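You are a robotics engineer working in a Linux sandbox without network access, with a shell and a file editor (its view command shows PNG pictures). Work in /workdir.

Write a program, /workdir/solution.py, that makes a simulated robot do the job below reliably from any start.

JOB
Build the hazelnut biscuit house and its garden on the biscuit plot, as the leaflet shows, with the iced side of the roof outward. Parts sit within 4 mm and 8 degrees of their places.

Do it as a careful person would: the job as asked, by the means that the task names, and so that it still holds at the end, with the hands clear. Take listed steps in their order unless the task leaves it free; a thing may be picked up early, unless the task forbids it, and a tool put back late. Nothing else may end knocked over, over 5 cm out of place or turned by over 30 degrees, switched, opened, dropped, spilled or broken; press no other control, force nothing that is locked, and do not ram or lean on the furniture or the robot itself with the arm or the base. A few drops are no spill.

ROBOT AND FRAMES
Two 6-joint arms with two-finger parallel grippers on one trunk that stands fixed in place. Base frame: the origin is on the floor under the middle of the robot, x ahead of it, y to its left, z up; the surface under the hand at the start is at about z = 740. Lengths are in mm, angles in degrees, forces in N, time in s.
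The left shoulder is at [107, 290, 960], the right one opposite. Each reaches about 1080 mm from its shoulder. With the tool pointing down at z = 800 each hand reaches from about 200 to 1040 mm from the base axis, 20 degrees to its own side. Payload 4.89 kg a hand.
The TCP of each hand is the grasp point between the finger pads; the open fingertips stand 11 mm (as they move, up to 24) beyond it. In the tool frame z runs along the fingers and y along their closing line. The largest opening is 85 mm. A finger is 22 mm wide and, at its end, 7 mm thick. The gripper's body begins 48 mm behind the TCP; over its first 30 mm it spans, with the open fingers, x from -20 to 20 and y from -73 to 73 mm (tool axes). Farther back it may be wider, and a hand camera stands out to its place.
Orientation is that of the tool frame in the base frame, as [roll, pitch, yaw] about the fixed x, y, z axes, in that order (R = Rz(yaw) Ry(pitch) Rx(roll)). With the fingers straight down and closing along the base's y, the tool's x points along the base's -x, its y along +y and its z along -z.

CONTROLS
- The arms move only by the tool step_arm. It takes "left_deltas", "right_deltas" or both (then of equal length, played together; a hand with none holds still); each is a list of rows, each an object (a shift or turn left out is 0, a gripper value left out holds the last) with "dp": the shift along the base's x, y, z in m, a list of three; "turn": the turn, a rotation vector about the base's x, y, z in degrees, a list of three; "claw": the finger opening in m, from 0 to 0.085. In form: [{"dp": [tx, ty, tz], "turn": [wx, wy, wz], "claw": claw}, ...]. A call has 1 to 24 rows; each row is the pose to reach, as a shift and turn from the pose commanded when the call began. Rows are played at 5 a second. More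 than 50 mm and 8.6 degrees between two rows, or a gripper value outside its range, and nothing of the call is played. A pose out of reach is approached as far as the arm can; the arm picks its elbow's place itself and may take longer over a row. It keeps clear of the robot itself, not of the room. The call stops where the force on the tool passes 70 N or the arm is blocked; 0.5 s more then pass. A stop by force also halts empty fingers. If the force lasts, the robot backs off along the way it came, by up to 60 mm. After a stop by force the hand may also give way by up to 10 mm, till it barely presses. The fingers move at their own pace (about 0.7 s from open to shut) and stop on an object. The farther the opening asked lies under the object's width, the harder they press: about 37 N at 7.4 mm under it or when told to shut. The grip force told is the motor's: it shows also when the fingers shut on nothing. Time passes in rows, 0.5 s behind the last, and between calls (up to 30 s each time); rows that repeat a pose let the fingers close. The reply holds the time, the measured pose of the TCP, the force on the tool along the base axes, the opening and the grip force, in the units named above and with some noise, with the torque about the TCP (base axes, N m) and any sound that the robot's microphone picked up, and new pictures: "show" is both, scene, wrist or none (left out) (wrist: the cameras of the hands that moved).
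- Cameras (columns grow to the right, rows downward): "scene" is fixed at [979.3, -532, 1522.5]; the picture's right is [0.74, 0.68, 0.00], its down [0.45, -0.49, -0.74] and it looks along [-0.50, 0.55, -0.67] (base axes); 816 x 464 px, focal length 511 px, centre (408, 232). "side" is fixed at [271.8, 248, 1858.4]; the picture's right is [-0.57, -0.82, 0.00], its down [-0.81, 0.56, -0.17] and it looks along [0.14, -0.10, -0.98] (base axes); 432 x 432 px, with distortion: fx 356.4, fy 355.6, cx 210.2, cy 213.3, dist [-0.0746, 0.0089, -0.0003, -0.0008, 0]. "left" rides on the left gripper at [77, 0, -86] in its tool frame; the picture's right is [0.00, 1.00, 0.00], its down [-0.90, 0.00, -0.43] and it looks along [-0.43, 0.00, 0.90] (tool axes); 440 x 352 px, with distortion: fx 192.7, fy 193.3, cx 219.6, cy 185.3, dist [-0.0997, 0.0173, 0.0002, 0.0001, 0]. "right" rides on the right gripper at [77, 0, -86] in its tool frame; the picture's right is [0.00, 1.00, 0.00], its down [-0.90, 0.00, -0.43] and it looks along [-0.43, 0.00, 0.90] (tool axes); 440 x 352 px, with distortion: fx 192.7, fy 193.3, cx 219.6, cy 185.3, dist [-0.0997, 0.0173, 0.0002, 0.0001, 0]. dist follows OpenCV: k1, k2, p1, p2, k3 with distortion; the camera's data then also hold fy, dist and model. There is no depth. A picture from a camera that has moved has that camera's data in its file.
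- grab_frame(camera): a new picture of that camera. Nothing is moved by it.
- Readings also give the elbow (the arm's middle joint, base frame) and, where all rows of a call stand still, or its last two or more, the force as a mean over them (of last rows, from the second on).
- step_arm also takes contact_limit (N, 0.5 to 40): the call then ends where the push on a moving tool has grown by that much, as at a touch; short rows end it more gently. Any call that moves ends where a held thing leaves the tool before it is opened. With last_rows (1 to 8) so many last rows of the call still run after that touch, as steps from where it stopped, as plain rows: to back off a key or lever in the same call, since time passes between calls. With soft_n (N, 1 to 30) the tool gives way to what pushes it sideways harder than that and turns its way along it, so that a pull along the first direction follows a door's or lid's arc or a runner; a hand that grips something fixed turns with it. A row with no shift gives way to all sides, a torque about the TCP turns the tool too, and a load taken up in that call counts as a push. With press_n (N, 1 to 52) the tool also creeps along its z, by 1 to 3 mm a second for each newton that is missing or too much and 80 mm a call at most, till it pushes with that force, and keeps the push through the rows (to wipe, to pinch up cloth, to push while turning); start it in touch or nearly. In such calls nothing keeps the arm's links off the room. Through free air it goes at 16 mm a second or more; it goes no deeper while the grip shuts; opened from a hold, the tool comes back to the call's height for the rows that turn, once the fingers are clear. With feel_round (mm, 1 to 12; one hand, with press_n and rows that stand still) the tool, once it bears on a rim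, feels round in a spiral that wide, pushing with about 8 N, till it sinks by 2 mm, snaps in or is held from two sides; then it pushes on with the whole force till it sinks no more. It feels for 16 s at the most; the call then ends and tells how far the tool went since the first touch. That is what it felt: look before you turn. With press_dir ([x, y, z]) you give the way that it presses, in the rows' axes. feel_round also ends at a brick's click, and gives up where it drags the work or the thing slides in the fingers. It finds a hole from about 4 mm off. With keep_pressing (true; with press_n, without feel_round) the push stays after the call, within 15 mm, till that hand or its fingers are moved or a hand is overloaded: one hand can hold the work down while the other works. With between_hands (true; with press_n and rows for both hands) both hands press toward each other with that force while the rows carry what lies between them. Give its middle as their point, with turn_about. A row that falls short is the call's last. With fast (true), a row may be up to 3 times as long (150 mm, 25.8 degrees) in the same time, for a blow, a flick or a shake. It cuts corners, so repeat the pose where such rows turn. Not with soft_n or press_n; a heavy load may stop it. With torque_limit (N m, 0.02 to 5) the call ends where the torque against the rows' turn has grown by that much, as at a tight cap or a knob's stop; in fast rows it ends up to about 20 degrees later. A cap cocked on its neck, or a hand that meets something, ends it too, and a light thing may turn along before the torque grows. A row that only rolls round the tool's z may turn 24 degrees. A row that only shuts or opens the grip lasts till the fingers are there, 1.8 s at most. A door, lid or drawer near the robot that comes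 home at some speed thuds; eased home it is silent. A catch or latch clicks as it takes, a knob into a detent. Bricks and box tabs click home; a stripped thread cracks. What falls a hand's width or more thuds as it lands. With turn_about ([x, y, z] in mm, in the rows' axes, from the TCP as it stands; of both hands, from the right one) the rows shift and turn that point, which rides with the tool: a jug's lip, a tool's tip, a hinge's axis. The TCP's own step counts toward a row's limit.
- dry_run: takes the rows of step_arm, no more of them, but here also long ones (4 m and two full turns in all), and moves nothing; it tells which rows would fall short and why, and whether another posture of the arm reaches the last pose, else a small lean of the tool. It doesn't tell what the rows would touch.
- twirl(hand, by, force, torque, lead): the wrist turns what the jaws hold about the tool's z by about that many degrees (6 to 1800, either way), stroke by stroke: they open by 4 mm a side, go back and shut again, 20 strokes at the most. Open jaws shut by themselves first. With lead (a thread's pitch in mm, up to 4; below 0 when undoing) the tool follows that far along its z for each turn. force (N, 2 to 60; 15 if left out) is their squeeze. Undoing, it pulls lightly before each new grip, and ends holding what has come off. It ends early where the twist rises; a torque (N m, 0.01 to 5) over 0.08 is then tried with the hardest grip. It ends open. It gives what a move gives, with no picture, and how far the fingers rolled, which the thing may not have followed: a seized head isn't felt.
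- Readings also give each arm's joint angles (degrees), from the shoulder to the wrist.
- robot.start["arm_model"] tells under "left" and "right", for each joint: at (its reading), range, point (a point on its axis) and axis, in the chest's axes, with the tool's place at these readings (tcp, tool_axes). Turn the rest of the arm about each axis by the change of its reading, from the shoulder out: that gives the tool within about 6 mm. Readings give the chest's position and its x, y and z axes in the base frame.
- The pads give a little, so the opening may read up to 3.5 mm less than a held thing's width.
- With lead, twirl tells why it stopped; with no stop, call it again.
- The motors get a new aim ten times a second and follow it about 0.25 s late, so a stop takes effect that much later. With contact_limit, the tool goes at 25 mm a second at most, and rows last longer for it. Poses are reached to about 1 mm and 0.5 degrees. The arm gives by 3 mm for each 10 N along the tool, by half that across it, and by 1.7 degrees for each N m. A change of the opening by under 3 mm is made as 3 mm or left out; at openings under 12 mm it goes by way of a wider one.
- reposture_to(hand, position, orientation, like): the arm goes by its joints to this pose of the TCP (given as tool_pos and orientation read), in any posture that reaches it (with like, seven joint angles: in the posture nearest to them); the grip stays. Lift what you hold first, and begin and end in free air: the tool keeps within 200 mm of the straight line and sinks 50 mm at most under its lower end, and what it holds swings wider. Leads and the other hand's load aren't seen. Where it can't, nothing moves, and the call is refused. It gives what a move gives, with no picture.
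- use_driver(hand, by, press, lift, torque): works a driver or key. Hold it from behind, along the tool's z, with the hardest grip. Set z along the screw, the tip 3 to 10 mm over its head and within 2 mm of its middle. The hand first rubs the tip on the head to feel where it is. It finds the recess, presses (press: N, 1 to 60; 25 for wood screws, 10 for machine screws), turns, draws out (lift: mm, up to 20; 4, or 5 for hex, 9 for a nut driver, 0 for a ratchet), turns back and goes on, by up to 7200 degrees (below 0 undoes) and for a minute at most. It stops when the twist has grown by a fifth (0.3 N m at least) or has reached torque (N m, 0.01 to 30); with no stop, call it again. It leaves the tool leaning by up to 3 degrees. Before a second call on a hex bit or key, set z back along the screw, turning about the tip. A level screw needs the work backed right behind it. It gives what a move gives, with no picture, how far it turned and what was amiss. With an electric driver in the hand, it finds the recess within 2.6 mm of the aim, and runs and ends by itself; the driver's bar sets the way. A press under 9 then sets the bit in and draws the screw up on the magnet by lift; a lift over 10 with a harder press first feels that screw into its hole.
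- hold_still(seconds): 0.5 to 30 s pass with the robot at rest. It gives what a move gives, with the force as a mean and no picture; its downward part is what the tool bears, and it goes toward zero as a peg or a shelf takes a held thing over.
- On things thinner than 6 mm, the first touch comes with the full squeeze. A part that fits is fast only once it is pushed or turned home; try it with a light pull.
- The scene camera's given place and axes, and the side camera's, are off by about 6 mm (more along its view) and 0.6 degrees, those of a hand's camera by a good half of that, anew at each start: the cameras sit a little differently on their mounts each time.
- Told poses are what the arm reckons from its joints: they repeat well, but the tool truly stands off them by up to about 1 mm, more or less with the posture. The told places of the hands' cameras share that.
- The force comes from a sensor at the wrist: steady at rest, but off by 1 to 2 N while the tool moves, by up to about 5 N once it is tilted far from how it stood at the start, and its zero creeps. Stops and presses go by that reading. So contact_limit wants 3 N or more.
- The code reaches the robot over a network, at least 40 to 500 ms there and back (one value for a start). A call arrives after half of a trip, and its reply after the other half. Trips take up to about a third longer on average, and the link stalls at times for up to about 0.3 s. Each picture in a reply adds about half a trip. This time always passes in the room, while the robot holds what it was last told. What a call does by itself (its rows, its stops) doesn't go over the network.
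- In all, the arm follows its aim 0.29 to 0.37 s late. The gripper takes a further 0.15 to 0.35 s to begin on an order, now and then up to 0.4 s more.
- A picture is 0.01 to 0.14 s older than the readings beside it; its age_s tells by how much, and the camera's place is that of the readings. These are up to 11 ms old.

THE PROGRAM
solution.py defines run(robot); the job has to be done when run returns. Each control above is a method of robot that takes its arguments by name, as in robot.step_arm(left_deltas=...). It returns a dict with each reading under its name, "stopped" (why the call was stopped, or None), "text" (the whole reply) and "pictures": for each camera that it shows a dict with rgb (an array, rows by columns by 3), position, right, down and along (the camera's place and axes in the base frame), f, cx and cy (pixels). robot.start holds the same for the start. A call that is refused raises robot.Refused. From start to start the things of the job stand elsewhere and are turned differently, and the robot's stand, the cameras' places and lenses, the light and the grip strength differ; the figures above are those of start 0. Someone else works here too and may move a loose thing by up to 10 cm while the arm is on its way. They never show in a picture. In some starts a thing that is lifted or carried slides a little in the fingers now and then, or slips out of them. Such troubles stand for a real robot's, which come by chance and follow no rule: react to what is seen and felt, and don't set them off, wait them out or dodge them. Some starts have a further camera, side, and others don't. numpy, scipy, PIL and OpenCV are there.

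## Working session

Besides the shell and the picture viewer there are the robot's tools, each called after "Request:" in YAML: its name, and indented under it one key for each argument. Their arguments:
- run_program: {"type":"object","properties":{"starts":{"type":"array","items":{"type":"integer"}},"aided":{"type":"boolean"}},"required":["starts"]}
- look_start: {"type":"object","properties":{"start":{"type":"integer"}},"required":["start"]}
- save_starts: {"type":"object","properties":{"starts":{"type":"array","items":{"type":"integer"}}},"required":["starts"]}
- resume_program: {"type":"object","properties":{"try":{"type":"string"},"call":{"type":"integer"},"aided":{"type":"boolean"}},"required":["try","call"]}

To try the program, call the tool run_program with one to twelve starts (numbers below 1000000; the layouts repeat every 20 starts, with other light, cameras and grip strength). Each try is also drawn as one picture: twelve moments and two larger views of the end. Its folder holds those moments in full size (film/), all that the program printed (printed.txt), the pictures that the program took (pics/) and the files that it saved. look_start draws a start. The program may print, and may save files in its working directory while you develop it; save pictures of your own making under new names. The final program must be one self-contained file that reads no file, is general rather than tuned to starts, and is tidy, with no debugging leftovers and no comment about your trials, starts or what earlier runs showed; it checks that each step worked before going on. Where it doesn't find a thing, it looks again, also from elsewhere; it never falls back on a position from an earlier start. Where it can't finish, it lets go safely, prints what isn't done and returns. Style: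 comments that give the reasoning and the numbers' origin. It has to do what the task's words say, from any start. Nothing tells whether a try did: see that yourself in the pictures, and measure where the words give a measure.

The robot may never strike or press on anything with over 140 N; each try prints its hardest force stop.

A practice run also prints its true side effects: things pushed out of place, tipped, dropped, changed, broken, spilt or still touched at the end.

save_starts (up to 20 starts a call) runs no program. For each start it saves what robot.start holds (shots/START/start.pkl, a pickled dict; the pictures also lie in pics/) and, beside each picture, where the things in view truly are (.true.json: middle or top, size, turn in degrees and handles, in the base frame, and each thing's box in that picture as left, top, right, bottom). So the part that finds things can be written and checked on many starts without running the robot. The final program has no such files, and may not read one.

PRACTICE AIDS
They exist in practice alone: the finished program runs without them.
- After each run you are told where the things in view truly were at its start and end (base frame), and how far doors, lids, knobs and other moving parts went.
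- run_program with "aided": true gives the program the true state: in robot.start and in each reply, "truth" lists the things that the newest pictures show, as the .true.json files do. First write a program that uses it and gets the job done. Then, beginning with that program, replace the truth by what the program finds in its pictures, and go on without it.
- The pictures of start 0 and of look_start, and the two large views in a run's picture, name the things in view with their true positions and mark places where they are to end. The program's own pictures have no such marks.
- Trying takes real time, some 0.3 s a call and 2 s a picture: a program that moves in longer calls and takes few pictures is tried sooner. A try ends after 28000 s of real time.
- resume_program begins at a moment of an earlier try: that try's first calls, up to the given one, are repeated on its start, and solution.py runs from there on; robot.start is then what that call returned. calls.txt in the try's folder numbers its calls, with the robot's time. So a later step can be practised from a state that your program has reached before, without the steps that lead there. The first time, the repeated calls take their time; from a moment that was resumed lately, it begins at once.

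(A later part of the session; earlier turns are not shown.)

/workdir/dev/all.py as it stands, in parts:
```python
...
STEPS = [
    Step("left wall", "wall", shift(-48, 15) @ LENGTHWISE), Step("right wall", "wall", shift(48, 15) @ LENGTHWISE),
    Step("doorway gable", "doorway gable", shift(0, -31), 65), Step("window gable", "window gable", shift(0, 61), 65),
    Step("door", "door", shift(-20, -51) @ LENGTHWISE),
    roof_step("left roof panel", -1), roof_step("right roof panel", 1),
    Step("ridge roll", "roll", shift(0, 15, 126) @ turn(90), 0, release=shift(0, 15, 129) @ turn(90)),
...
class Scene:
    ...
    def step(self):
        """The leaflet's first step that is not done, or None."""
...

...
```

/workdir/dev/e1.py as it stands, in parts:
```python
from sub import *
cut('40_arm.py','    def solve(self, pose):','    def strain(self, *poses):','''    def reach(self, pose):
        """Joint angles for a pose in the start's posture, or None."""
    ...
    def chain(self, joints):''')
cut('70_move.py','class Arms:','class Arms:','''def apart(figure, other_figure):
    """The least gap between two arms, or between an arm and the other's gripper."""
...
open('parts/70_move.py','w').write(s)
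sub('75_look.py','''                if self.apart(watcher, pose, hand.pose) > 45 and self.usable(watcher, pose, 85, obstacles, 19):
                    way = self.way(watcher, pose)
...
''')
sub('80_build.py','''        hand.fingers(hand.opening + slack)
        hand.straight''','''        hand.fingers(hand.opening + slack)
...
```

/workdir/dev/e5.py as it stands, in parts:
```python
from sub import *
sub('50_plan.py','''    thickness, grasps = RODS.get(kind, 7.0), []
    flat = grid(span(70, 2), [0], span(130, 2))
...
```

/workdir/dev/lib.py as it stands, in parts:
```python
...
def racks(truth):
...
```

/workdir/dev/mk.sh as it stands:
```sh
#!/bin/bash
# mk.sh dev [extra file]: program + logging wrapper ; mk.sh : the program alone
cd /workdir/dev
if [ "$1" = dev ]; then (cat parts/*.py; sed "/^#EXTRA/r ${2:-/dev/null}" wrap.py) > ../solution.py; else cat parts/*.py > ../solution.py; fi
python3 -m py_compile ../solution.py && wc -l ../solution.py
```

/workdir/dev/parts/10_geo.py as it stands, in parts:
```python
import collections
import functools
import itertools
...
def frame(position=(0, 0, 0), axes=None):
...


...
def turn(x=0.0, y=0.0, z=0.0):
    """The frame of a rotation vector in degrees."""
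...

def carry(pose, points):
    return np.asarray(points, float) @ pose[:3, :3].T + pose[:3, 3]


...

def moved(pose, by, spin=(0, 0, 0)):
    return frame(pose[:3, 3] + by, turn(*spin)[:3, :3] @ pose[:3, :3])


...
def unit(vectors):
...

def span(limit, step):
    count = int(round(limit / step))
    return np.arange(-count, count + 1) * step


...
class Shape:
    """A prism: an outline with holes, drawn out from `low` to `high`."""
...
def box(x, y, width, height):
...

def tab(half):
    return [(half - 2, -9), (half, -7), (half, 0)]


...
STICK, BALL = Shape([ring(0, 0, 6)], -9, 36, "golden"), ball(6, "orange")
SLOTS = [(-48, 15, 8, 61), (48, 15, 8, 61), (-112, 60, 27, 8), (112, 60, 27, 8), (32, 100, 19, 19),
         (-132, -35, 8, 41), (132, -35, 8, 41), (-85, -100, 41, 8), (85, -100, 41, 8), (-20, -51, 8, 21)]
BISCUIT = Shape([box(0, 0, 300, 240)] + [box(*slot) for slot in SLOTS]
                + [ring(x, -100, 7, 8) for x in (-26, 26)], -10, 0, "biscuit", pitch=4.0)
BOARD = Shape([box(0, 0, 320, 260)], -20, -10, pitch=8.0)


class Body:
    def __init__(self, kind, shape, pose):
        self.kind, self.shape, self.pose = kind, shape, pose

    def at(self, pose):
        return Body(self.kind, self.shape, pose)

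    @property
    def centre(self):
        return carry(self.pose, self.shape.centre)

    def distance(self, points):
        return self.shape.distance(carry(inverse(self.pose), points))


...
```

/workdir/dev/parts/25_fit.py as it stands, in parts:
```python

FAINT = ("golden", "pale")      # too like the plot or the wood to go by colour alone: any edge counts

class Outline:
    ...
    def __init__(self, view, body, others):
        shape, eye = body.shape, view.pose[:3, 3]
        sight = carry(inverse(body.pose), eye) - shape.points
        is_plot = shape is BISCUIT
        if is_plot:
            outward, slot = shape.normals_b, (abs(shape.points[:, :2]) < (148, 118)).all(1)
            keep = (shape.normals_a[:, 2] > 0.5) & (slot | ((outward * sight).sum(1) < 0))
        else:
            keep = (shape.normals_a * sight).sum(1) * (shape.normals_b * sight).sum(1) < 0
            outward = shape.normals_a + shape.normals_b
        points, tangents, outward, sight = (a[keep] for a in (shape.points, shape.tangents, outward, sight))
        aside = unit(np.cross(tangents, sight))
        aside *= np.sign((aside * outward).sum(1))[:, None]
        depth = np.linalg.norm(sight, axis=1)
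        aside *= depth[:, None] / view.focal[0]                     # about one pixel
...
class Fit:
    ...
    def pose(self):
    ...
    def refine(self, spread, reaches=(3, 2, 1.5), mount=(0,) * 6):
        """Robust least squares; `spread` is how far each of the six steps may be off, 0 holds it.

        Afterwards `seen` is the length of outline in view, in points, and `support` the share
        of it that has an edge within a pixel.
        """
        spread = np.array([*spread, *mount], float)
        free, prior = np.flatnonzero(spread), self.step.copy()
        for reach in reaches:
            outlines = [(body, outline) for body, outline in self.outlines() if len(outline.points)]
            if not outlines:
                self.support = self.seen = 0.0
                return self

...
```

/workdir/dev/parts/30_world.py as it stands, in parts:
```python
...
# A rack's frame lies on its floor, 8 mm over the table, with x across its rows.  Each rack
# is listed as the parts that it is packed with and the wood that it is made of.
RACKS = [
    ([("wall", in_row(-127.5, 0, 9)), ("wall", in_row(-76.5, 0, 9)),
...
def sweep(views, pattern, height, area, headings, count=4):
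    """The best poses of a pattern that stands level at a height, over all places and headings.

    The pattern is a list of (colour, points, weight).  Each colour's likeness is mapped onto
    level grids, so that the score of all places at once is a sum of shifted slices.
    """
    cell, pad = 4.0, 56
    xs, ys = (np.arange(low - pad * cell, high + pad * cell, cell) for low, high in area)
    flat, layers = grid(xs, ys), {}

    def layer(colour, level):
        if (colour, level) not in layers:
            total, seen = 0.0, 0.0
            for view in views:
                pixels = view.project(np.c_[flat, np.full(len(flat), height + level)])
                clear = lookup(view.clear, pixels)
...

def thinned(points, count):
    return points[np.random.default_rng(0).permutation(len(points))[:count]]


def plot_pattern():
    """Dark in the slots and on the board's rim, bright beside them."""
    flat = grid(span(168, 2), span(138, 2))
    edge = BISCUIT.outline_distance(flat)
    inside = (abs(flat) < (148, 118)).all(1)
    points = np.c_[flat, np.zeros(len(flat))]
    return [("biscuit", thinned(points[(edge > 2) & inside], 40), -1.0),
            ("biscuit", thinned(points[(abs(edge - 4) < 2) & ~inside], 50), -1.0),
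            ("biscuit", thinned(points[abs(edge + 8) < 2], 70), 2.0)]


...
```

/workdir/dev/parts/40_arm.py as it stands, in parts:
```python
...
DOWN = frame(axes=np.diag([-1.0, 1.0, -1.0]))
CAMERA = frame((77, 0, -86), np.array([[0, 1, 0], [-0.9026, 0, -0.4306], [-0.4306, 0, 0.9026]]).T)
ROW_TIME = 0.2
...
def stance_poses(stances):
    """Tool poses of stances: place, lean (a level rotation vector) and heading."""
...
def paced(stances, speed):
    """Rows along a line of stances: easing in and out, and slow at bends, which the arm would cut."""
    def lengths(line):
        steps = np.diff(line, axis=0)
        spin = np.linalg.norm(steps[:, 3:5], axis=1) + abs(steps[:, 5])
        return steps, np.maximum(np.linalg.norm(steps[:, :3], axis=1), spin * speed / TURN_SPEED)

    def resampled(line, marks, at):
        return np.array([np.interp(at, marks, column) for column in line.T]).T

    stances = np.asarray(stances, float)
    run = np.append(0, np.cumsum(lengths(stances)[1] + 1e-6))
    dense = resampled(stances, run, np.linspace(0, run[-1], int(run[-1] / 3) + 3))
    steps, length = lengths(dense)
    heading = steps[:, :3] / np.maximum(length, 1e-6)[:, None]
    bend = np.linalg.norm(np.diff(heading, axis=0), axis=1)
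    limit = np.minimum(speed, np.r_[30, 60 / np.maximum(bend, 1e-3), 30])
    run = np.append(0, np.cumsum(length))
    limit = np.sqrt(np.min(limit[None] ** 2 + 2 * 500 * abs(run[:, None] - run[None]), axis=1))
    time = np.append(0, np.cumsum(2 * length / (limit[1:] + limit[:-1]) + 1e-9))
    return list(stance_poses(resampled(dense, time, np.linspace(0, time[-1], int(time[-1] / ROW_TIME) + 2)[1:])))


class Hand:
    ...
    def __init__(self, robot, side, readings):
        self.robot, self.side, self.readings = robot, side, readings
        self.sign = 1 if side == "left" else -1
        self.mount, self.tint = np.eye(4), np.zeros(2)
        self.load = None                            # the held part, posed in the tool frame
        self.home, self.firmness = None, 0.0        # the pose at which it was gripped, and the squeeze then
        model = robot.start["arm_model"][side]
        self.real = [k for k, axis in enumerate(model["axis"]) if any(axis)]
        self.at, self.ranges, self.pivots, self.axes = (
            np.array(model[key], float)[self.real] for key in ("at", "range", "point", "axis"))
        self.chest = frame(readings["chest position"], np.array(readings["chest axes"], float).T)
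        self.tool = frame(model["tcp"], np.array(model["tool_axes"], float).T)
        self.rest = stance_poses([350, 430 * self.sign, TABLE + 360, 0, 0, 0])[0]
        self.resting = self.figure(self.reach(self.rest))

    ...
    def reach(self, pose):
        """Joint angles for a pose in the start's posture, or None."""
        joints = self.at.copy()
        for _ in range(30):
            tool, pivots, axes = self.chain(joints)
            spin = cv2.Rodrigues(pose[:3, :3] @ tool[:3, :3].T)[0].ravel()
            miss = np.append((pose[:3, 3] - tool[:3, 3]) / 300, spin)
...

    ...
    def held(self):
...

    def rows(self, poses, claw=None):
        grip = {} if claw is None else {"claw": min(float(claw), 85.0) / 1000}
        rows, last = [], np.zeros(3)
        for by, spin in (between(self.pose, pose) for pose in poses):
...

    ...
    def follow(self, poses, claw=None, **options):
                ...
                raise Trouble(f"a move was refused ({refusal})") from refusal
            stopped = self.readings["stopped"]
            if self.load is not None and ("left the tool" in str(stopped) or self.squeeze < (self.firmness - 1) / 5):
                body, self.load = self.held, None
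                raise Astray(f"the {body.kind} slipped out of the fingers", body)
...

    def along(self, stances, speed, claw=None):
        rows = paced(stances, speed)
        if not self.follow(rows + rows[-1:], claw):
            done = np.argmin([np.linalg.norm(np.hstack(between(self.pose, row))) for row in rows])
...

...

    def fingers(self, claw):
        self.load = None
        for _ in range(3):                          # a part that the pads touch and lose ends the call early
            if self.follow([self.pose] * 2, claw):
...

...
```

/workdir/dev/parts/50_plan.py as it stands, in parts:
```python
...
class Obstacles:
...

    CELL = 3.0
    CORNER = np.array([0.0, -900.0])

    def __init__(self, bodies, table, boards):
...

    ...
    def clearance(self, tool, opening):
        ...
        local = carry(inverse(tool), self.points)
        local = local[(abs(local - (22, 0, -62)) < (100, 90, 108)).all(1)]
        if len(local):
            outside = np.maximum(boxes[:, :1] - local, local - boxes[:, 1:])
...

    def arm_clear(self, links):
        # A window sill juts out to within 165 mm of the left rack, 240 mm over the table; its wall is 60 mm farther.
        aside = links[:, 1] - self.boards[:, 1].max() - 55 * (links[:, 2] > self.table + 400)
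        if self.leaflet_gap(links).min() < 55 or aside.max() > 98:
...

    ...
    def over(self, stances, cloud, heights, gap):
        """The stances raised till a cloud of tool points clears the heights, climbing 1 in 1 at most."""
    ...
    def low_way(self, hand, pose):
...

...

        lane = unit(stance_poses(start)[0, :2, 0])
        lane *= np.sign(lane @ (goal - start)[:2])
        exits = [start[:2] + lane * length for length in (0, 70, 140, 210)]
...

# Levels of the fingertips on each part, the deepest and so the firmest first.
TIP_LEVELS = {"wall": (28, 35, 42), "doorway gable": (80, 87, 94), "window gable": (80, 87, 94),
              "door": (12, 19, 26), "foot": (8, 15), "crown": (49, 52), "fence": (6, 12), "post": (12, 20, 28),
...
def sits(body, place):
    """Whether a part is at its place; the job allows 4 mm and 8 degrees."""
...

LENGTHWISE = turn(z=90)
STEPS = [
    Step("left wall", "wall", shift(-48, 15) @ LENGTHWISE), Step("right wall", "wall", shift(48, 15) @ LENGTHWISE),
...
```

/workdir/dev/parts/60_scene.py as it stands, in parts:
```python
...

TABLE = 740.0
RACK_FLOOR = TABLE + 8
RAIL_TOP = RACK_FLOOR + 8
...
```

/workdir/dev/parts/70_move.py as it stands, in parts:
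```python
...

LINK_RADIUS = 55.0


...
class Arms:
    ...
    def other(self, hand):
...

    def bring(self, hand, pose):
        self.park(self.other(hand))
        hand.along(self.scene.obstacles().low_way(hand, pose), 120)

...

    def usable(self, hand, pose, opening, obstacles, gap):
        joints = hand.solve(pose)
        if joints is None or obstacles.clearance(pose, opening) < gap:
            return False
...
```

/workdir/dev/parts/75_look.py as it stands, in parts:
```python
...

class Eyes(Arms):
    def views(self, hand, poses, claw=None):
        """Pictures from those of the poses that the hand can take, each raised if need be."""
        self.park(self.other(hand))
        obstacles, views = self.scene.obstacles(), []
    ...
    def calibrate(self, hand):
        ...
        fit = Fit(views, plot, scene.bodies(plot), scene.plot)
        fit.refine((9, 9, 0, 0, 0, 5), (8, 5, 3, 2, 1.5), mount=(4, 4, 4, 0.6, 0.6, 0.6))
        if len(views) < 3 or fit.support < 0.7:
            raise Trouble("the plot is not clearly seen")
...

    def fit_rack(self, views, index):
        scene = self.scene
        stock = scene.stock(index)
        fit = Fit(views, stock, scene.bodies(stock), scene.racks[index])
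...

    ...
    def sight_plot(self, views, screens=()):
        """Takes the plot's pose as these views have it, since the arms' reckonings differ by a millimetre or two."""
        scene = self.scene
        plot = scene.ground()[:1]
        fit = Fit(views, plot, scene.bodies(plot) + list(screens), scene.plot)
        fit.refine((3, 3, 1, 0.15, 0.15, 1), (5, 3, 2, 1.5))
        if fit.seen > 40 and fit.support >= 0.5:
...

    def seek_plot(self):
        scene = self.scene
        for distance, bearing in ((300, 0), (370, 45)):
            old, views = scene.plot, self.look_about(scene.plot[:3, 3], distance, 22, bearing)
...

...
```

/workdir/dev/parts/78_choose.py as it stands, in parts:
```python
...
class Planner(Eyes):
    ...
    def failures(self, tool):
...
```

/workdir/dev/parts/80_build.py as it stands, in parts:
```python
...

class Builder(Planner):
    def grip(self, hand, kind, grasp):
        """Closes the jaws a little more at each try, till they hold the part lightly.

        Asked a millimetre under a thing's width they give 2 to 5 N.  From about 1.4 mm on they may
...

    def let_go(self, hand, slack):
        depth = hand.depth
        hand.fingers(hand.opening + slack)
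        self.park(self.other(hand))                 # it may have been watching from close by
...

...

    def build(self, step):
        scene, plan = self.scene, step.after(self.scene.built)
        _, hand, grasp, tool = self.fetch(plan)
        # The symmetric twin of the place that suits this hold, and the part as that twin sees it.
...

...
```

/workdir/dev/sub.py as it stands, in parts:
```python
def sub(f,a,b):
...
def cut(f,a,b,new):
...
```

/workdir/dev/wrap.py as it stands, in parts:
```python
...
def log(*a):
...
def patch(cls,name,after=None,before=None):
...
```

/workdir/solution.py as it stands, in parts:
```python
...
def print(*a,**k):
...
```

```bash
cd /workdir/dev; cat parts/65_search.py parts/78_choose.py
```

```text
# ----------------------------------------------------------------------------- searching for a fallen part

class Votes:
    """What the views say, for each cell of the space about a place, on whether a part is there.

    A view votes for a cell that it sees in the part's colour, and more strongly against one
    that it sees in another.  It abstains where a known thing hides the cell or has that colour.
    The chimney has the wood's colour, so for it the votes go to edges that nothing known explains.
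    """

    def __init__(self, views, kind, obstacles, place, reach):
        self.kind, self.cell, known = kind, reach / 50, pieces(obstacles.bodies)
        axes = [place[0] + span(reach, self.cell), place[1] + span(reach, self.cell),
                TABLE + np.arange(0.5 - self.cell, 180, self.cell)]
        self.cells, self.size = grid(*axes).astype(np.float32), np.array([len(axis) for axis in axes])
        total, voters = np.zeros((2, len(self.cells)), np.float32)
        for view in views:
            depth, index = view.trace(known)
            pixels = view.project(self.cells)
            nearer = (np.linalg.norm(self.cells - view.pose[:3, 3], axis=1)
                      < lookup(np.minimum(depth, 1e4).astype(np.float32), pixels / 2) + 1)
            total += nearer * lookup(np.float32(self.ballot(view, known, index) * view.clear), pixels)
            voters += nearer * lookup(view.clear, pixels)
        self.votes = total / np.maximum(voters, 2.5)
        self.votes[(self.cells[:, :2] == self.cells[0, :2]).any(1) | (self.cells == self.cells[-1]).any(1)] = 0
        self.votes[self.cells[:, 2] < TABLE - 1] = -2
        # The leaflet's print mimics the parts, and where it may stand a part can only lie flat.
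        self.votes[(obstacles.leaflet_gap(self.cells) < 0) & (self.cells[:, 2] > TABLE + 20)] = -2
        for body in known:
            near = np.flatnonzero((abs(self.cells - body.centre) < body.shape.radius).all(1) & (self.votes > -1))
            self.votes[near[body.distance(self.cells[near]) < -1.5]] = -2

    def ballot(self, view, known, index):
        """One view's vote for each of its pixels; `index` tells which known thing each should show."""
        def spread(mask):
            return cv2.resize(cv2.dilate(np.float32(mask), np.ones((3, 3))), view.clear.shape[::-1])

        colours = np.array([body.shape.colour for body in known] + [None], object)[index]
        if self.kind == "chimney":
            rims = np.hypot(*np.gradient(index)) > 0
            return (view.edginess() * cv2.dilate(view.likeness("pale"), np.ones((5, 5)))
                    * (1 - spread(rims | ~np.isin(colours, ["biscuit", None]))))
        votes = [np.clip(4 * view.likeness(piece.shape.colour) - 2, -2, 1 - spread(colours == piece.shape.colour))
                 for piece in pieces([part(self.kind, np.eye(4))])]
        return np.max(votes, 0)

    def at(self, points):
        index = np.clip(np.round((points - self.cells[0]) / self.cell).astype(int), 0, self.size - 1)
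        return self.votes[(index[..., 0] * self.size[1] + index[..., 1]) * self.size[2] + index[..., 2]]

    def guesses(self, count=6):
        """Poses that put the part in the cells voted for, and its surroundings not, the best first.

        A crowd of random poses, most of them flat or upright, is thinned out while each is jiggled ever less.
        """
        shape, random = SHAPES[self.kind], np.random.default_rng(0)
        flat = grid(span(78, 2), [0], span(134, 2))
        distance = shape.distance(flat)
        middle = flat[distance < 0].mean(0)
        inside = thinned(flat[distance < -1], 90) - middle
        outside = thinned(flat[(distance > 3) & (distance < 8)], 70) - middle
        if self.kind == "chimney":
            inside = thinned(shape.points, 110) - middle
            outside = inside[:50] * (1.9, 1.9, 1.1)

        def scores(places, spins):
            axes = np.swapaxes(spins.as_matrix(), 1, 2)
            return (self.at(inside @ axes + places[:, None]).mean(1)
                    - np.maximum(self.at(outside @ axes + places[:, None]), 0).mean(1))

        seeds = np.argsort(-self.votes)[:max(np.sum(self.votes > 0.4), 500)]
        total = 40000
        angles = random.uniform(0, 360, (total, 3))
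        resting = np.c_[random.choice([-90, 0, 90], 28000), np.zeros(28000)]
        angles[:len(resting), :2] = resting + random.normal(0, 8, resting.shape)
        spins = Rotation.from_euler("xyz", angles, degrees=True)
        places = self.cells[random.choice(seeds, total)] - spins.apply(random.choice(inside, total))
        score = scores(places, spins)
        for crowd, size in zip(np.geomspace(4000, 300, 70).astype(int), np.geomspace(8, 0.8, 70)):
            keep = np.argsort(-score)[:crowd]
            places, spins, score = places[keep], spins[keep], score[keep]
            steps = random.normal(0, size, (crowd, 6)) * (random.random((crowd, 6)) < 0.5)
            new_places = places + steps[:, :3]
            new_spins = spins * Rotation.from_rotvec(steps[:, 3:] / (0.7 * shape.radius))
            new_score = scores(new_places, new_spins)
            better = new_score > score
            places = np.where(better[:, None], new_places, places)
            spins = Rotation.from_quat(np.where(better[:, None], new_spins.as_quat(), spins.as_quat()))
            score = np.maximum(score, new_score)
        guesses = []
        for k in np.argsort(-score):
            body = part(self.kind, frame(places[k], spins[k].as_matrix()) @ shift(*-middle))
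            if all(other.distance(carry(body.pose, shape.points)).max() > 6 for other in guesses):
                guesses.append(body)
            if len(guesses) == count:
                break
        return guesses

    def resting(self):
        """The chimney's best poses on its end and on its side at each level; chance may miss its thin edges."""
        shape, (rows, columns, _), pad = SHAPES[self.kind], self.size, int(70 / self.cell)
        votes = np.pad(self.votes.reshape(self.size), ((pad, pad), (pad, pad), (0, 0)))
        points = thinned(shape.points, 110)
        for level, (tip, rise, yaws) in itertools.product(LEVELS, ((0, 65, span(45, 15)), (90, 9, span(90, 3)))):
            poses = [shift(*self.cells[0, :2], level + rise) @ turn(z=yaw) @ turn(tip) @ shift(*-shape.centre)
                     for yaw in yaws]
            indices = (np.round((carry(pose, points) - self.cells[0]) / self.cell).astype(int) for pose in poses)
            scores = np.array([sum(votes[i:i + rows, j:j + columns, k] for i, j, k in index + (pad, pad, 0))
                               for index in indices])
            best, i, j = np.unravel_index(scores.argmax(), scores.shape)
            yield part(self.kind, moved(poses[best], (i * self.cell, j * self.cell, 0)))


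def match(views, body, known):
    """Fits a part that may lie anyhow."""
    round_about_z = body.kind in ("post", "roll")
    return Fit(views, [body], known).refine((4, 4, 4, 6, 6, 0 if round_about_z else 6), (4, 3, 2, 1.5))


def credence(fit):
    """A fit's support, cut down unless the inside has the part's colour and the part rests on something."""
    bodies, fill = [body.at(fit.change() @ body.pose) for body in fit.first], []
    for body, view in itertools.product(bodies, fit.views):
        points = carry(body.pose, thinned(body.shape.core, 100))
        sight, pixels = points - view.pose[:3, 3], view.project(points)
        seen = first_hits(fit.others, view.pose[:3, 3], unit(sight))[0] > np.linalg.norm(sight, axis=1)
        fill.extend(lookup(view.likeness(body.shape.colour), pixels)[seen & (lookup(view.clear, pixels) > 0.9)])
    points = np.vstack([carry(body.pose, body.shape.core) for body in bodies])
    gaps = np.min([points[:, 2] - TABLE] + [other.distance(points) for other in fit.others], 0)
    if not fill or gaps.min() > 12 or np.mean(gaps < -1) > 0.3:
        return 0.0
    return fit.support * min(1.0, np.mean(fill) / 0.4)


def worth(fit):
    """The length of outline that has an edge, less half of that which has none."""
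    return max(fit.seen, 60) * (1.5 * credence(fit) - 0.5)


def turned_about_centre(body, spin):
    return body.at(shift(*body.centre) @ turn(*spin) @ shift(*-body.centre) @ body.pose)


def search(views, kind, obstacles, place, reach, hints=()):
    """The best fit of a part within reach of a place."""
    if kind == "chimney":                           # it is found by its edges, and the leaflet's rim would do as well
        for view in views:
            view.clear *= 1 - view.paper()
    known, votes = obstacles.bodies, Votes(views, kind, obstacles, place, reach)
    guesses = votes.guesses() + (list(votes.resting()) if kind == "chimney" else [])
    guesses += [hint for hint in hints if np.linalg.norm(hint.centre[:2] - place[:2]) < reach]
    best = max((match(views, body, known) for body in guesses), key=worth)
    found = part(kind, best.pose)
    flips = [turned_about_centre(found, angle * found.pose[:3, axis]) for axis, angle in ((0, 0), (0, 180), (1, 180))]
    best = max((match(views, body, known) for body in flips), key=worth)
    # An outline tells little of a slight tilt, and most fallen parts lie flat on the table, a rack or the plot.
    flat, flats = laid_flat(part(kind, best.pose)), []
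    for level in LEVELS:
        body = flat.at(moved(flat.pose, UP * (level - carry(flat.pose, flat.shape.points)[:, 2].min())))
        fit = Fit(views, [body], known, frame(body.centre))
        flats.append(fit.search(span(9, 1.5), span(9, 1.5), [0], [0], [0], span(4, 2)).refine((3, 3, 1, 0, 0, 4)))
    flat = max(flats, key=worth)
    if worth(flat) > 0.95 * worth(best):
        best = flat
    if kind in ("roll", "chimney"):                 # only their small ends tell where they lie lengthwise
        along = Fit(views, [part(kind, best.pose)], known).search([0], [0], span(66, 1.5), [0], [0], [0])
        best = max(best, along.refine((2, 2, 3, 1, 1, 0)), key=worth)
    return best


def laid_flat(body):
    """The part turned the shortest way onto a face, or a rod onto its side."""
    up = body.pose[2, :3]
    if body.kind in ("post", "roll"):
        face = unit(up * (1, 1, 0))
    else:
        face = np.sign(up) * np.eye(3)[0 if body.kind == "chimney" and abs(up[0]) > abs(up[1]) else 1]
    axis = np.cross(body.pose[:3, :3] @ face, UP)
    return turned_about_centre(body, unit(axis) * np.degrees(np.arctan2(np.linalg.norm(axis), face @ up)))


def settled(body, obstacles):
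    """A fallen part let down onto what lies under it: the boards' heights are known better than seen."""
    if body.kind in ("post", "roll"):               # of its many poses, the one with y upmost
        up = body.pose[2, :3]
        body = body.at(body.pose @ turn(z=np.degrees(np.arctan2(-up[0], up[1]))))
    points = carry(body.pose, np.vstack([body.shape.points, body.shape.core]))
    need = obstacles.heights(0)[obstacles.cells(points)] - points[:, 2]
    arms, need = (points - body.centre)[abs(need) < 6], need[abs(need) < 6]
    if not len(need) or np.linalg.norm(between(body.pose, laid_flat(body).pose)[1]) > 22:      # it leans
        return body
    tilts = grid(span(4, 0.25), span(4, 0.25))
    rise = (need - np.radians(tilts) @ np.array([arms[:, 1], -arms[:, 0]])).max(1)
    best = np.argmin(rise + 0.1 * np.linalg.norm(tilts, axis=1))
    if abs(rise[best]) > 3.5:
        return body
    return body.at(shift(z=rise[best]) @ turned_about_centre(body, (*tilts[best], 0)).pose)


# ----------------------------------------------------------------------------- choosing holds

TIP_GAP = 5.0                                       # the opening with which the fingertips press on a part to slide it
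Hold = collections.namedtuple("Hold", "merit hand grasp tool")


def best_first(holds):
    return sorted(holds, key=lambda hold: -hold.merit)


class Planner(Eyes):
    def __init__(self, robot):
        super().__init__(robot)
        self.failed = []                            # tool poses at which picking or placing has failed

    def failures(self, tool):
        return sum(abs(tool - old)[:3, :3].max() < 0.15 and np.linalg.norm((tool - old)[:3, 3]) < 8
                   for old in self.failed)

    def placings(self, step, fallen=()):
        """The holds that fit at a part's place, with room to let go."""
        scene, holds, grasps = self.scene, [], placing_grasps(step)
        if fallen and step.kind not in RODS:        # as it lies, it may have to be taken at a slant
            grasps += [Grasp(pinch.pose, pinch.width, pinch.merit - 8, pinch.open - pinch.width)
                       for pinch in face_pinches(step.kind) + edge_pinches(step.kind)]
        target, obstacles = part(step.kind, scene.plot @ step.release), scene.obstacles(fallen)
        for grasp, flip in itertools.product(grasps, symmetries(target)):
            tool = target.pose @ flip @ grasp.pose
            if tool[2, 2] > -0.5:
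                continue
            room = min(obstacles.clearance(tool @ shift(z=-back), grasp.width + slack)
                       for back, slack in ((0, 0), (0, step.slack), (30, step.slack)))
            eye = carry(inverse(scene.plot) @ tool, (90, 0, 0))     # over the plot it sees more of it
            for hand in self.hands:
                if room >= 0 and self.usable(hand, tool, grasp.width, obstacles, 0):
                    merit = (grasp.merit + min(room, 4) - np.linalg.norm(eye[:2]) / 100
                             - 12 * tool[:3, 2] @ target.pose[:3, 2] - 3 * self.failures(tool)
                             - hand.strain(tool, moved(tool, (0, 0, step.entry + 45))))
                    holds += [Hold(merit, hand, grasp, tool)] * bool(np.isfinite(merit))
        return best_first(holds)

    def picks(self, body, grasps):
        """The holds, of those given with their turned twins, that fit on a part where it is: (given, hold)."""
        obstacles, picks = self.scene.obstacles([body]), []
        for given, flip in itertools.product(grasps, symmetries(body)):
            grasp = given.turned(flip)
            tool = body.pose @ grasp.pose
            if tool[2, 2] > -0.45 or obstacles.clearance(tool, grasp.width) < 0.3:
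                continue
            down, *above = (obstacles.clearance(grasp.backed(tool, by), grasp.open) for by in (0, 4, 18, 35))
            if min(down, *above) < 0.3:
                continue
            for hand in self.hands:
                if self.usable(hand, tool, grasp.open, obstacles, 0):
                    merit = (min(*above, 4) - 3 * self.failures(tool) + hand.sign * tool[1, 3] / 200
                             - hand.strain(tool, grasp.backed(tool, 60)))
                    picks += [(given, Hold(merit, hand, grasp, tool))] * bool(np.isfinite(merit))
        return picks

    def direct(self, bodies, placings):
        """The best spare part that one hand can both pick and place: (part, pick, placing), or None."""
        choices = []
        for body in bodies:
            for given, pick in self.picks(body, list(dict.fromkeys(placing.grasp for placing in placings))):
                for placing in (p for p in placings if p.grasp is given and p.hand is pick.hand):
                    way = pick.hand.stance(placing.tool) - pick.hand.stance(pick.tool)
                    effort = (np.linalg.norm(way[:2]) + 3 * abs(way[5])) / 200
                    choices.append((placing.merit + pick.merit - effort, body, pick, placing))
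        return max(choices, key=lambda choice: choice[0])[1:] if choices else None

    def rescues(self, body):
        """All holds that fit on a fallen part."""
        return best_first(pick._replace(merit=pick.merit + pick.grasp.merit - 4 * pick.tool[2, 2])
                          for _, pick in self.picks(body, rescue_grasps(body.kind)))

    def roomy_poses(self, body, offsets, headings):
        """Poses of a part laid flat at some offsets, the roomiest first and at least 25 mm apart."""
        scene, options, kept = self.scene, [], []
        obstacles = scene.among(scene.bodies([body]) + [part(scene.step.kind, scene.plot @ scene.step.place)])
        for heading in headings:
            flat = turned_about_centre(laid_flat(body), (0, 0, heading))
            levels, costs = obstacles.crowding(carry(flat.pose, thinned(body.shape.core, 150)) + offsets[:, None])
            lifts = levels - carry(flat.pose, body.shape.points)[:, 2].min()
            costs = costs + np.linalg.norm(offsets, axis=1) / 30 + abs(heading) / 45
            options += [(costs[k], moved(flat.pose, offsets[k] + UP * lifts[k])) for k in np.argsort(costs)[:150]]
        for _, pose in sorted(options, key=lambda option: option[0]):
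            if all(np.linalg.norm(np.hstack(between(pose, other))) > 25 for other in kept):
                kept.append(pose)
        return kept

    def would_serve(self, body, pose, placings):
        """Whether a fallen part could be picked up and placed if it lay at another pose."""
        actual, body.pose = body.pose, pose
        choice = self.relay(body, self.rescues(body), placings) or self.direct([body], placings)
        body.pose = actual
        return choice is not None

    def clearing(self, body, picks, placings):
        """How to put a cramped part back in its rack or at a roomy spot: (pick, the tool's pose there), or None."""
        obstacles = self.scene.obstacles([body])
        slots = [slot.pose @ flip for slot in self.scene.slots(body.kind) for flip in symmetries(body)
                 if all(other.distance(carry(slot.pose, slot.shape.core)).min() > 0 for other in obstacles.bodies)]
        spots = self.roomy_poses(body, grid(span(300, 10), span(300, 10), [0]), (0, -45, 45, -90, 90))
        for pose in slots + spots[:20]:
            for pick in picks[:20]:
                tool = pose @ pick.grasp.pose
                if (tool[2, 2] < -0.45 and self.usable(pick.hand, tool, pick.grasp.open, obstacles, 0)
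                        and pick.hand.strain(tool) < 4):
                    if self.would_serve(body, pose, placings):
                        return pick, tool
                    break
        return None

    def sliding(self, body, placings):
        """How shut fingers can press on a part and slide it to a better spot: (hand, tool, shift), or None."""
        obstacles, everything = self.scene.obstacles([body]), self.scene.obstacles()
        core, rim = (carry(body.pose, thinned(points, 150)) for points in (body.shape.core, body.shape.points))
        offsets = np.array([(x, y, 0) for radius in (20, 45, 75, 110) for x, y in ring(0, 0, radius, 24)])
        swept = rim + UP + offsets[:, None, None] * np.linspace(0, 1, 20)[:, None, None]
        gaps = np.array([other.distance(swept).min(2) for other in obstacles.bodies])
        free = (gaps > np.minimum(gaps[..., :1], 0) - 0.8).all((0, 2))
        # If it is hemmed in all round, a short drag may still change how it lies.
        poses = self.roomy_poses(body, offsets[free] if free.any() else offsets[:24] / 2, (0,))[:10]
        spots = core[np.argsort(np.linalg.norm(core - core.mean(0), axis=1))[np.array([0, 1, 3, 6]) * len(core) // 10]]
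        leans = [(0, 0)] + ring(0, 0, 25, 8) + ring(0, 0, 45, 8)
        for pose in sorted(poses, key=lambda pose: not self.would_serve(body, pose, placings)):
            by = (body.at(pose).centre - body.centre) * (1, 1, 0)
            # Best with the fingers side by side to the way, so that a rod lies between their tips.
            headings = np.degrees(np.arctan2(by[1], by[0])) + np.array([0, 180, 90, -90, 45, -45])
            for lean, spot, heading, hand in itertools.product(leans, spots, headings, self.hands):
                tool = stance_poses([*spot, *lean, heading])[0] @ shift(z=-SHUT_TIP - 6)
                if (all(self.usable(hand, moved(tool, by * share), TIP_GAP, obstacles, 1) for share in (0, 0.3, 0.6, 1))
                        and everything.clearance(tool @ shift(z=-12), TIP_GAP) > 0 and hand.strain(tool) < 4):
                    return hand, tool, by
        return None

    def relay(self, body, picks, placings):
        """How one hand picks up a fallen part and the other takes it over: (pick, give, take, placing), or None."""
        pairs = [(pick, placing.grasp.turned(flip), placing) for pick in picks[:60] for placing in placings[:150]
                 for flip in symmetries(body) if pick.hand is not placing.hand]
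        pairs = [(pick, grasp, placing) for pick, grasp, placing in pairs
                 if -0.75 < pick.grasp.pose[:3, 2] @ grasp.pose[:3, 2] < 0.7]        # 45 to 140 degrees apart
        pairs.sort(key=lambda pair: -pair[0].merit - pair[2].merit / 2)
        room = functools.lru_cache(None)(room_beside)
        for least in (6, 3):
            fitting = (pair for pair in pairs[:4000] if room(pair[0].grasp, pair[1]) >= least)
            for pick, grasp, placing in itertools.islice(fitting, 12):
                pose = self.meeting(body, pick, grasp, placing)
                if pose is not None:
                    return (pick, pick._replace(tool=pose @ pick.grasp.pose),
                            Hold(0, placing.hand, grasp, pose @ grasp.pose), placing)
        return None

    def meeting(self, body, pick, grasp, placing):
        """The part's pose for a handover: low over a free spot, each hand leaning in from its own side."""
        giver, taker, obstacles = pick.hand, placing.hand, self.scene.obstacles([body])
        heights, hazard = obstacles.heights(15), obstacles.hazards()
        a, b = pick.grasp.pose[:3, 2], grasp.pose[:3, 2]
        middle, across = unit(a + b), unit(a - b)
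        own = frame(body.shape.centre, np.c_[across, np.cross(middle, across), middle])
        upright = frame(axes=[[0, taker.sign, 0], [taker.sign, 0, 0], [0, 0, -1]])
        outline = thinned(body.shape.points, 80)
        cloud = np.vstack([outline] + [carry(g.pose, gripper_points(g.open)[::4]) for g in (pick.grasp, grasp)])
        spots, options = grid(np.arange(380, 760, 40), span(400, 40), [0]), []
        for roll, pitch, yaw in itertools.product(span(15, 15), span(20, 20), span(70, 35)):
            pose = turn(z=yaw) @ turn(roll) @ turn(y=pitch) @ upright @ inverse(own)
            points = carry(pose, cloud) + spots[:, None]
            cells = obstacles.cells(points)
            lifts = (heights[cells] + 22 - points[..., 2]).max(1)
            costs = ((lifts + points[:, :80, 2].min(1) - TABLE) / 25 + hazard[cells][:, :80].mean(1)
                     + cdist(spots[:, :2], [pick.tool[:2, 3], placing.tool[:2, 3]]).sum(1) / 300
                     + (abs(roll) + abs(pitch) + abs(yaw) / 2) / 40)
            options += [(costs[k], moved(pose, spots[k] + (0, 0, lifts[k]))) for k in np.argsort(costs)[:30]]
        for _, pose in sorted(options, key=lambda option: option[0])[:500:2]:
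            give, take = pose @ pick.grasp.pose, pose @ grasp.pose
            if (giver.strain(give) < 3 and taker.strain(take) < 3
                    and apart(giver.figure(giver.solve(give)), taker.figure(taker.solve(take))) > 20
                    and all(self.usable(hand, tool @ shift(z=-back), 40, obstacles, 8)
                            for hand, tool in ((giver, give), (taker, take)) for back in (0, 100))
                    and self.can_meet(giver, give, taker, take)):
                return pose
        return None

    def can_meet(self, giver, give, taker, take):
        """Asks the robot whether its parked arms can come to these poses, one after the other."""
        def line(hand, pose):
            return list(stance_poses(np.linspace(hand.stance(), hand.stance(pose), 9)[1:]))

        first = line(giver, give) + [give] * 9
        second = [taker.pose] * 8 + line(taker, take @ shift(z=-70)) + [take]
        return "fall short" not in self.robot.dry_run(**giver.rows(first), **taker.rows(second))["text"]


def room_beside(give, take):
    """The least gap between two hands on one part, as the one comes and the other leaves."""
    def gap(standing, width, moving, ways):
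        hand = [Body("hand", shape, standing.pose) for shape in gripper_shapes(round(width))]
        near = Obstacles(hand, -1e4, np.zeros((1, 3)))
        return min(near.clearance(moving.backed(moving.pose, by), moving.open) for by in ways)

    least = gap(give, give.width, take, (0,))
    return least if least < 3 else min(least, gap(give, give.width, take, (15, 35)),
                                       gap(take, take.width, give, (0, 12, 30)))
```

```bash
cd /workdir/dev; cp -r parts parts_bak_036; python - <<'E'
from sub import *
sub('10_geo.py','import collections\n','''"""Builds the hazelnut biscuit house and its garden, with two arms and their hand cameras.

The program holds a model of the kit: the plot with its slots, the two racks and the parts.
Poses come from fitting the model's edges to the hand cameras' pictures, once each camera's
mount has been calibrated on the plot.  For each step of the leaflet a hand looks at the part
in its rack, pinches it lightly, carries it low, sights the plot, feels the part into its
place, lets go and looks whether it sits.  A part that falls is searched for and picked up
again; where that hold does not suit its place, the other hand takes it over.

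Lengths are in mm, angles in degrees and forces in N.  Poses are 4 x 4 frames, in the robot's
base frame unless said otherwise.
"""

import collections
''')
sub('10_geo.py','''def carry(pose, points):
''','''def carry(pose, points):
    """Points given in a frame, as seen from outside it."""
''')
sub('10_geo.py','''def moved(pose, by, spin=(0, 0, 0)):
''','''def moved(pose, by, spin=(0, 0, 0)):
    """A pose shifted, and turned on the spot, along the outer axes."""
''')
sub('10_geo.py','''def span(limit, step):
''','''def span(limit, step):
    """Even steps from -limit to limit."""
''')
sub('10_geo.py','''def tab(half):
''','''def tab(half):
    """The right half of a tab, 9 mm long and chamfered by 2."""
''')
sub('10_geo.py','''SLOTS = [(-48''','''# The plot's frame lies on its top, with the gate toward -y; slots are (x, y, size in x, size in y).
SLOTS = [(-48''')
sub('10_geo.py','''class Body:
''','''class Body:
    """A shape at a pose."""

''')
sub('25_fit.py','''FAINT = (''','''# ----------------------------------------------------------------------------- fitting the model to pictures

FAINT = (''')
sub('25_fit.py','''            outward, slot = shape.normals_b, (abs(shape.points[:, :2]) < (148, 118)).all(1)
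''','''            outward, slot = shape.normals_b, (abs(shape.points[:, :2]) < INSIDE_RIM).all(1)
''')
sub('30_world.py','(abs(flat) < (148, 118)).all(1)','(abs(flat) < INSIDE_RIM).all(1)')
sub('10_geo.py','''BOARD = Shape([box(0, 0, 320, 260)], -20, -10, pitch=8.0)
''','''BOARD = Shape([box(0, 0, 320, 260)], -20, -10, pitch=8.0)
INSIDE_RIM = BISCUIT.most[:2] - 2
''')
sub('25_fit.py','''        of it that has an edge within a pixel.
''','''        of it that has an edge within a pixel.  That is near 1 for a right fit in a clear view
        and about a half with shadows on it, while chance alone gives up to a quarter.
''')
sub('30_world.py','''# is listed as the parts that it is packed with and the wood that it is made of.
''','''# is listed as the parts that it is packed with and the wood that it is made of; these sizes,
# too, were measured in rectified pictures.
''')
sub('30_world.py','''    cell, pad = 4.0, 56
''','''    cell, pad = 4.0, 56                             # the padding takes the largest pattern's radius
''')
sub('30_world.py','''def thinned(points, count):
''','''def thinned(points, count):
    """An even sample of points."""
''')
sub('40_arm.py','''CAMERA = frame((77''','''# A hand's camera in its tool frame, and the pace of the rows, as the robot's description gives them.
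CAMERA = frame((77''')
sub('40_arm.py','''    """Rows along a line of stances: easing in and out, and slow at bends, which the arm would cut."""
''','''    """Rows along a line of stances: easing in and out at 0.5 m/s2, and slow at bends, which the arm would cut."""
''')
sub('40_arm.py','''        self.rest = stance_poses(''','''        # Parked, the hand is high beside the trunk, out of the other arm's way and out of its pictures.
        self.rest = stance_poses(''')
sub('40_arm.py','''        """Joint angles for a pose in the start's posture, or None."""
''','''        """Joint angles for a pose in the start's posture, or None; a radian of turn counts as 300 mm."""
''')
sub('40_arm.py','''    def rows(self, poses, claw=None):
''','''    def rows(self, poses, claw=None):
        """Poses as the robot takes them."""
''')
sub('40_arm.py','''            stopped = self.readings["stopped"]
''','''            stopped = self.readings["stopped"]
            # Jaws that have lost their part close that last millimetre and press no more.
''')
sub('40_arm.py','''    def along(self, stances, speed, claw=None):
''','''    def along(self, stances, speed, claw=None):
        """Goes along a line of stances; after a knock it goes back a little the way it came."""
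''')
sub('40_arm.py','''    def fingers(self, claw):
''','''    def fingers(self, claw):
        """Sets the opening; whatever was held no longer counts as held."""
''')
sub('50_plan.py','''    CELL = 3.0
    CORNER = np.array([0.0, -900.0])
''','''    CELL = 3.0                                      # maps have 400 x 600 cells, which covers the arms' reach
    CORNER = np.array([0.0, -900.0])
''')
sub('50_plan.py','''    def arm_clear(self, links):
''','''    def arm_clear(self, links):
        """Whether an arm, given as points along its middle, keeps off the room and off what is on the table."""
''')
sub('50_plan.py','''        local = local[(abs(local - (22, 0, -62)) < (100, 90, 108)).all(1)]
''','''        local = local[(abs(local - (22, 0, -62)) < (100, 90, 108)).all(1)]      # a box 20 mm round the hand
''')
sub('50_plan.py','''        lane = unit(stance_poses(start)[0, :2, 0])
''','''        # It may leave along its row in the rack, come in from any side, and turn early or late.
        lane = unit(stance_poses(start)[0, :2, 0])
''')
sub('50_plan.py','''# Levels of the fingertips on each part, the deepest and so the firmest first.
''','''# Levels of the fingertips on each part, the deepest and so the firmest first.  The pads are 38 mm
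# long, and the tips have to stay over the racks' rails and over the parts that it is slotted onto.
''')
sub('50_plan.py','''LENGTHWISE = turn(z=90)
''','''# The order is the leaflet's.  Places follow from the plot's slots and the parts' notches; a gable's
# notches first meet the walls 65 mm up, a crown's meet its foot 46 mm up, and tabs are 9 mm long.
LENGTHWISE = turn(z=90)
''')
sub('60_scene.py','''TABLE = 740.0
''','''TABLE = 740.0                               # from the robot's description
''')
sub('70_move.py','''LINK_RADIUS = 55.0
''','''LINK_RADIUS = 55.0      # half the thickness of a forearm, with a little to spare
''')
sub('70_move.py','''    def bring(self, hand, pose):
''','''    def bring(self, hand, pose):
        """Carries a held part to a tool pose."""
''')
sub('70_move.py','''    def usable(self, hand, pose, opening, obstacles, gap):
''','''    def usable(self, hand, pose, opening, obstacles, gap):
        """Whether a pose is in reach, with a gap round the hand and with the arm clear of the room and the other."""
''')
sub('75_look.py','''class Eyes(Arms):
''','''class Eyes(Arms):
    """Takes pictures and brings the scene up to date with them."""

''')
sub('75_look.py','''        fit.refine((9, 9, 0, 0, 0, 5), (8, 5, 3, 2, 1.5), mount=(4, 4, 4, 0.6, 0.6, 0.6))
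''','''        # A hand's camera is told to within some 4 mm and 0.4 degrees.
        fit.refine((9, 9, 0, 0, 0, 5), (8, 5, 3, 2, 1.5), mount=(4, 4, 4, 0.6, 0.6, 0.6))
''')
sub('75_look.py','''    def fit_rack(self, views, index):
''','''    def fit_rack(self, views, index):
        """The fit of all parts in a rack; its wood is too like the table's to go by."""
''')
sub('75_look.py','''        """Takes the plot's pose as these views have it, since the arms' reckonings differ by a millimetre or two."""
''','''        """Takes the plot's pose as these views have it, since the arms' reckonings differ by a millimetre or two.

        False if they should show a good length of its edges and do not.
        """
''')
sub('75_look.py','''    def seek_plot(self):
''','''    def seek_plot(self):
        """Seeks the plot round its place, since someone may have shifted it."""
''')
sub('78_choose.py','''class Planner(Eyes):
''','''class Planner(Eyes):
    """Chooses among holds by merit, of which one point is worth about a millimetre more room for the fingers."""

''')
sub('78_choose.py','''    def failures(self, tool):
''','''    def failures(self, tool):
        """How often a hold much like this one has failed."""
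''')
sub('80_build.py','''class Builder(Planner):
''','''class Builder(Planner):
    """Picks and places the parts."""

''')
sub('80_build.py','''    def let_go(self, hand, slack):
''','''    def let_go(self, hand, slack):
        """Opens just a little, lest the fingers push a neighbour, and draws back along them."""
''')
sub('80_build.py','''    def build(self, step):
''','''    def build(self, step):
        """One step of the leaflet; it counts as done only if the part is then seen at its place."""
''')
E
./mk.sh; awk 'length>120{print FILENAME": "FNR": "length}' ../solution.py; grep -n -i "trial\|start [0-9]\|debug\|TODO\|earlier run" ../solution.py; python -m pyflakes ../solution.py 2>&1 | head; python - <<'E'
import re,ast
s=open('/workdir/solution.py').read()
t=ast.parse(s)
names=[n.name for n in ast.walk(t) if isinstance(n,(ast.FunctionDef,ast.ClassDef))]+[x.id for n in t.body if isinstance(n,ast.Assign) for tt in n.targets for x in ast.walk(tt) if isinstance(x,ast.Name)]
print('unused',[n for n in names if len(re.findall(r'\b'+n+r'\b',s))<2])
E
grep -n "^# ------" -B3 ../solution.py | grep -v "^--" | awk -F'[-:]' '{print}' | cut -c1-60 | tr '\n' '|' | cut -c1-1500; cat extra.py | head -30
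```

```text
2537 ../solution.py
python3.13: No module named pyflakes
unused []
21-from scipy.spatial.distance import cdist|22-from scipy.spatial.transform import Rotation|23-|24:# -------------------------------------------------------|95-    return values.reshape(len(padded), -1)[:len(flat)].re|96-|97-|98:# -------------------------------------------------------|290-    return depths.min(0), depths.argmin(0) - 1|291-|292-|293:# ------------------------------------------------------|322-    return float(np.interp(opening, [0, 12, 30, 50, 70, |323-|324-|325:# ------------------------------------------------------|424-        return 1 - cv2.dilate(mask, np.ones((7, 7), np.u|425-|426-|427:# ------------------------------------------------------|581-        return self|582-|583-|584:# ------------------------------------------------------|611-     + [rail for x in np.arange(-25.5, 128, 51) for rail|612-|613-|614:# ------------------------------------------------------|699-    return levelled(pose, height), support|700-|701-|702:# ------------------------------------------------------|953-    return moved(pose, np.asarray(target) - sight)|954-|955-|956:# ------------------------------------------------------|1114-        raise Trouble("there is no way within reach")|1115-|1116-|1117:# -----------------------------------------------------|1248-    return [turn(z=angle) for angle in range(0, 360, {"|1249-|1250-|1251:# -----------------------------------------------------|1308-    Step("left gate post", "post", shift(-26, -100)), S|1309-|1310-|1311:# ----------
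# simulated drops
DROP_P=0.85; FIRST=0
_rng=np.random.default_rng(int.from_bytes(os.urandom(4),'little')); SCHED={'t':None,'done':set()}
def _plan_drop(b,step):
    SCHED['t']=None
    if step.name not in SCHED['done']:
        SCHED['done'].add(step.name)
        if _rng.random()<DROP_P: SCHED['t']=_rng.uniform(0.6,7.0)
patch(Builder,'build',before=_plan_drop)
_follow=Hand.follow
def follow(self,poses,claw=None,**options):
    if self.load is None or SCHED['t'] is None or 'let_go' in callers(5): return _follow(self,poses,claw,**options)
    t=len(poses)*.2*(0.4 if options else 1)
    if t<SCHED['t']:
        SCHED['t']-=t; return _follow(self,poses,claw,**options)
    k=int(SCHED['t']/t*len(poses)); SCHED['t']=None; w=self.opening
    if k>20:
        if not _follow(self,poses[:k-4],claw,**options): return False
        poses=poses[k-4:]; k=4
    rows=self.rows(poses[:k+3]); key=self.side+'_deltas'
    for r in rows[key][max(k-1,0):]: r['claw']=min(w+4,85)/1000
    log('NOTE SIMULATED DROP',callers(4),k,len(poses))
    self.readings.update(self.robot.step_arm(**rows,**options))
    body,self.load=self.held,None
    self.fingers(w+5)
    raise Astray(f"the {body.kind} slipped out of the fingers", body)
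Hand.follow=follow
NEEDS={'wall':('doorway gable','window gable','roof','roll'),'doorway gable':('roof','roll'),'window gable':('roof','roll'),'roof':('roll',),'foot':('crown',)}
_work=Builder.work
def work(b):
```

```bash
cd /workdir/dev; cat > ex_move.py <<'E'
_rng=np.random.default_rng(int.from_bytes(os.urandom(4),'little')); DONE=set()
def _spoof(b,step):
    if step.name in DONE: return
    DONE.add(step.name); sc=b.scene
    def off(p,d):
        a=_rng.uniform(0,6.28); by=(d*np.cos(a),d*np.sin(a),0); sp=_rng.uniform(-12,12); log('NOTE SPOOF',step.name,np.round(by),round(sp)); return moved(p,by,(0,0,sp))
    if step.name=='left wall': sc.racks[0]=off(sc.racks[0],90)
    if step.name=='right wall': sc.plot=off(sc.plot,70)
    if step.name=='doorway gable': sc.racks[0]=off(sc.racks[0],50)
    if step.name=='door': sc.racks[1]=off(sc.racks[1],75)
patch(Builder,'build',before=_spoof)
STEPS[:]=STEPS[:5]
E
./mk.sh dev ex_move.py
```

```text
2612 ../solution.py
```

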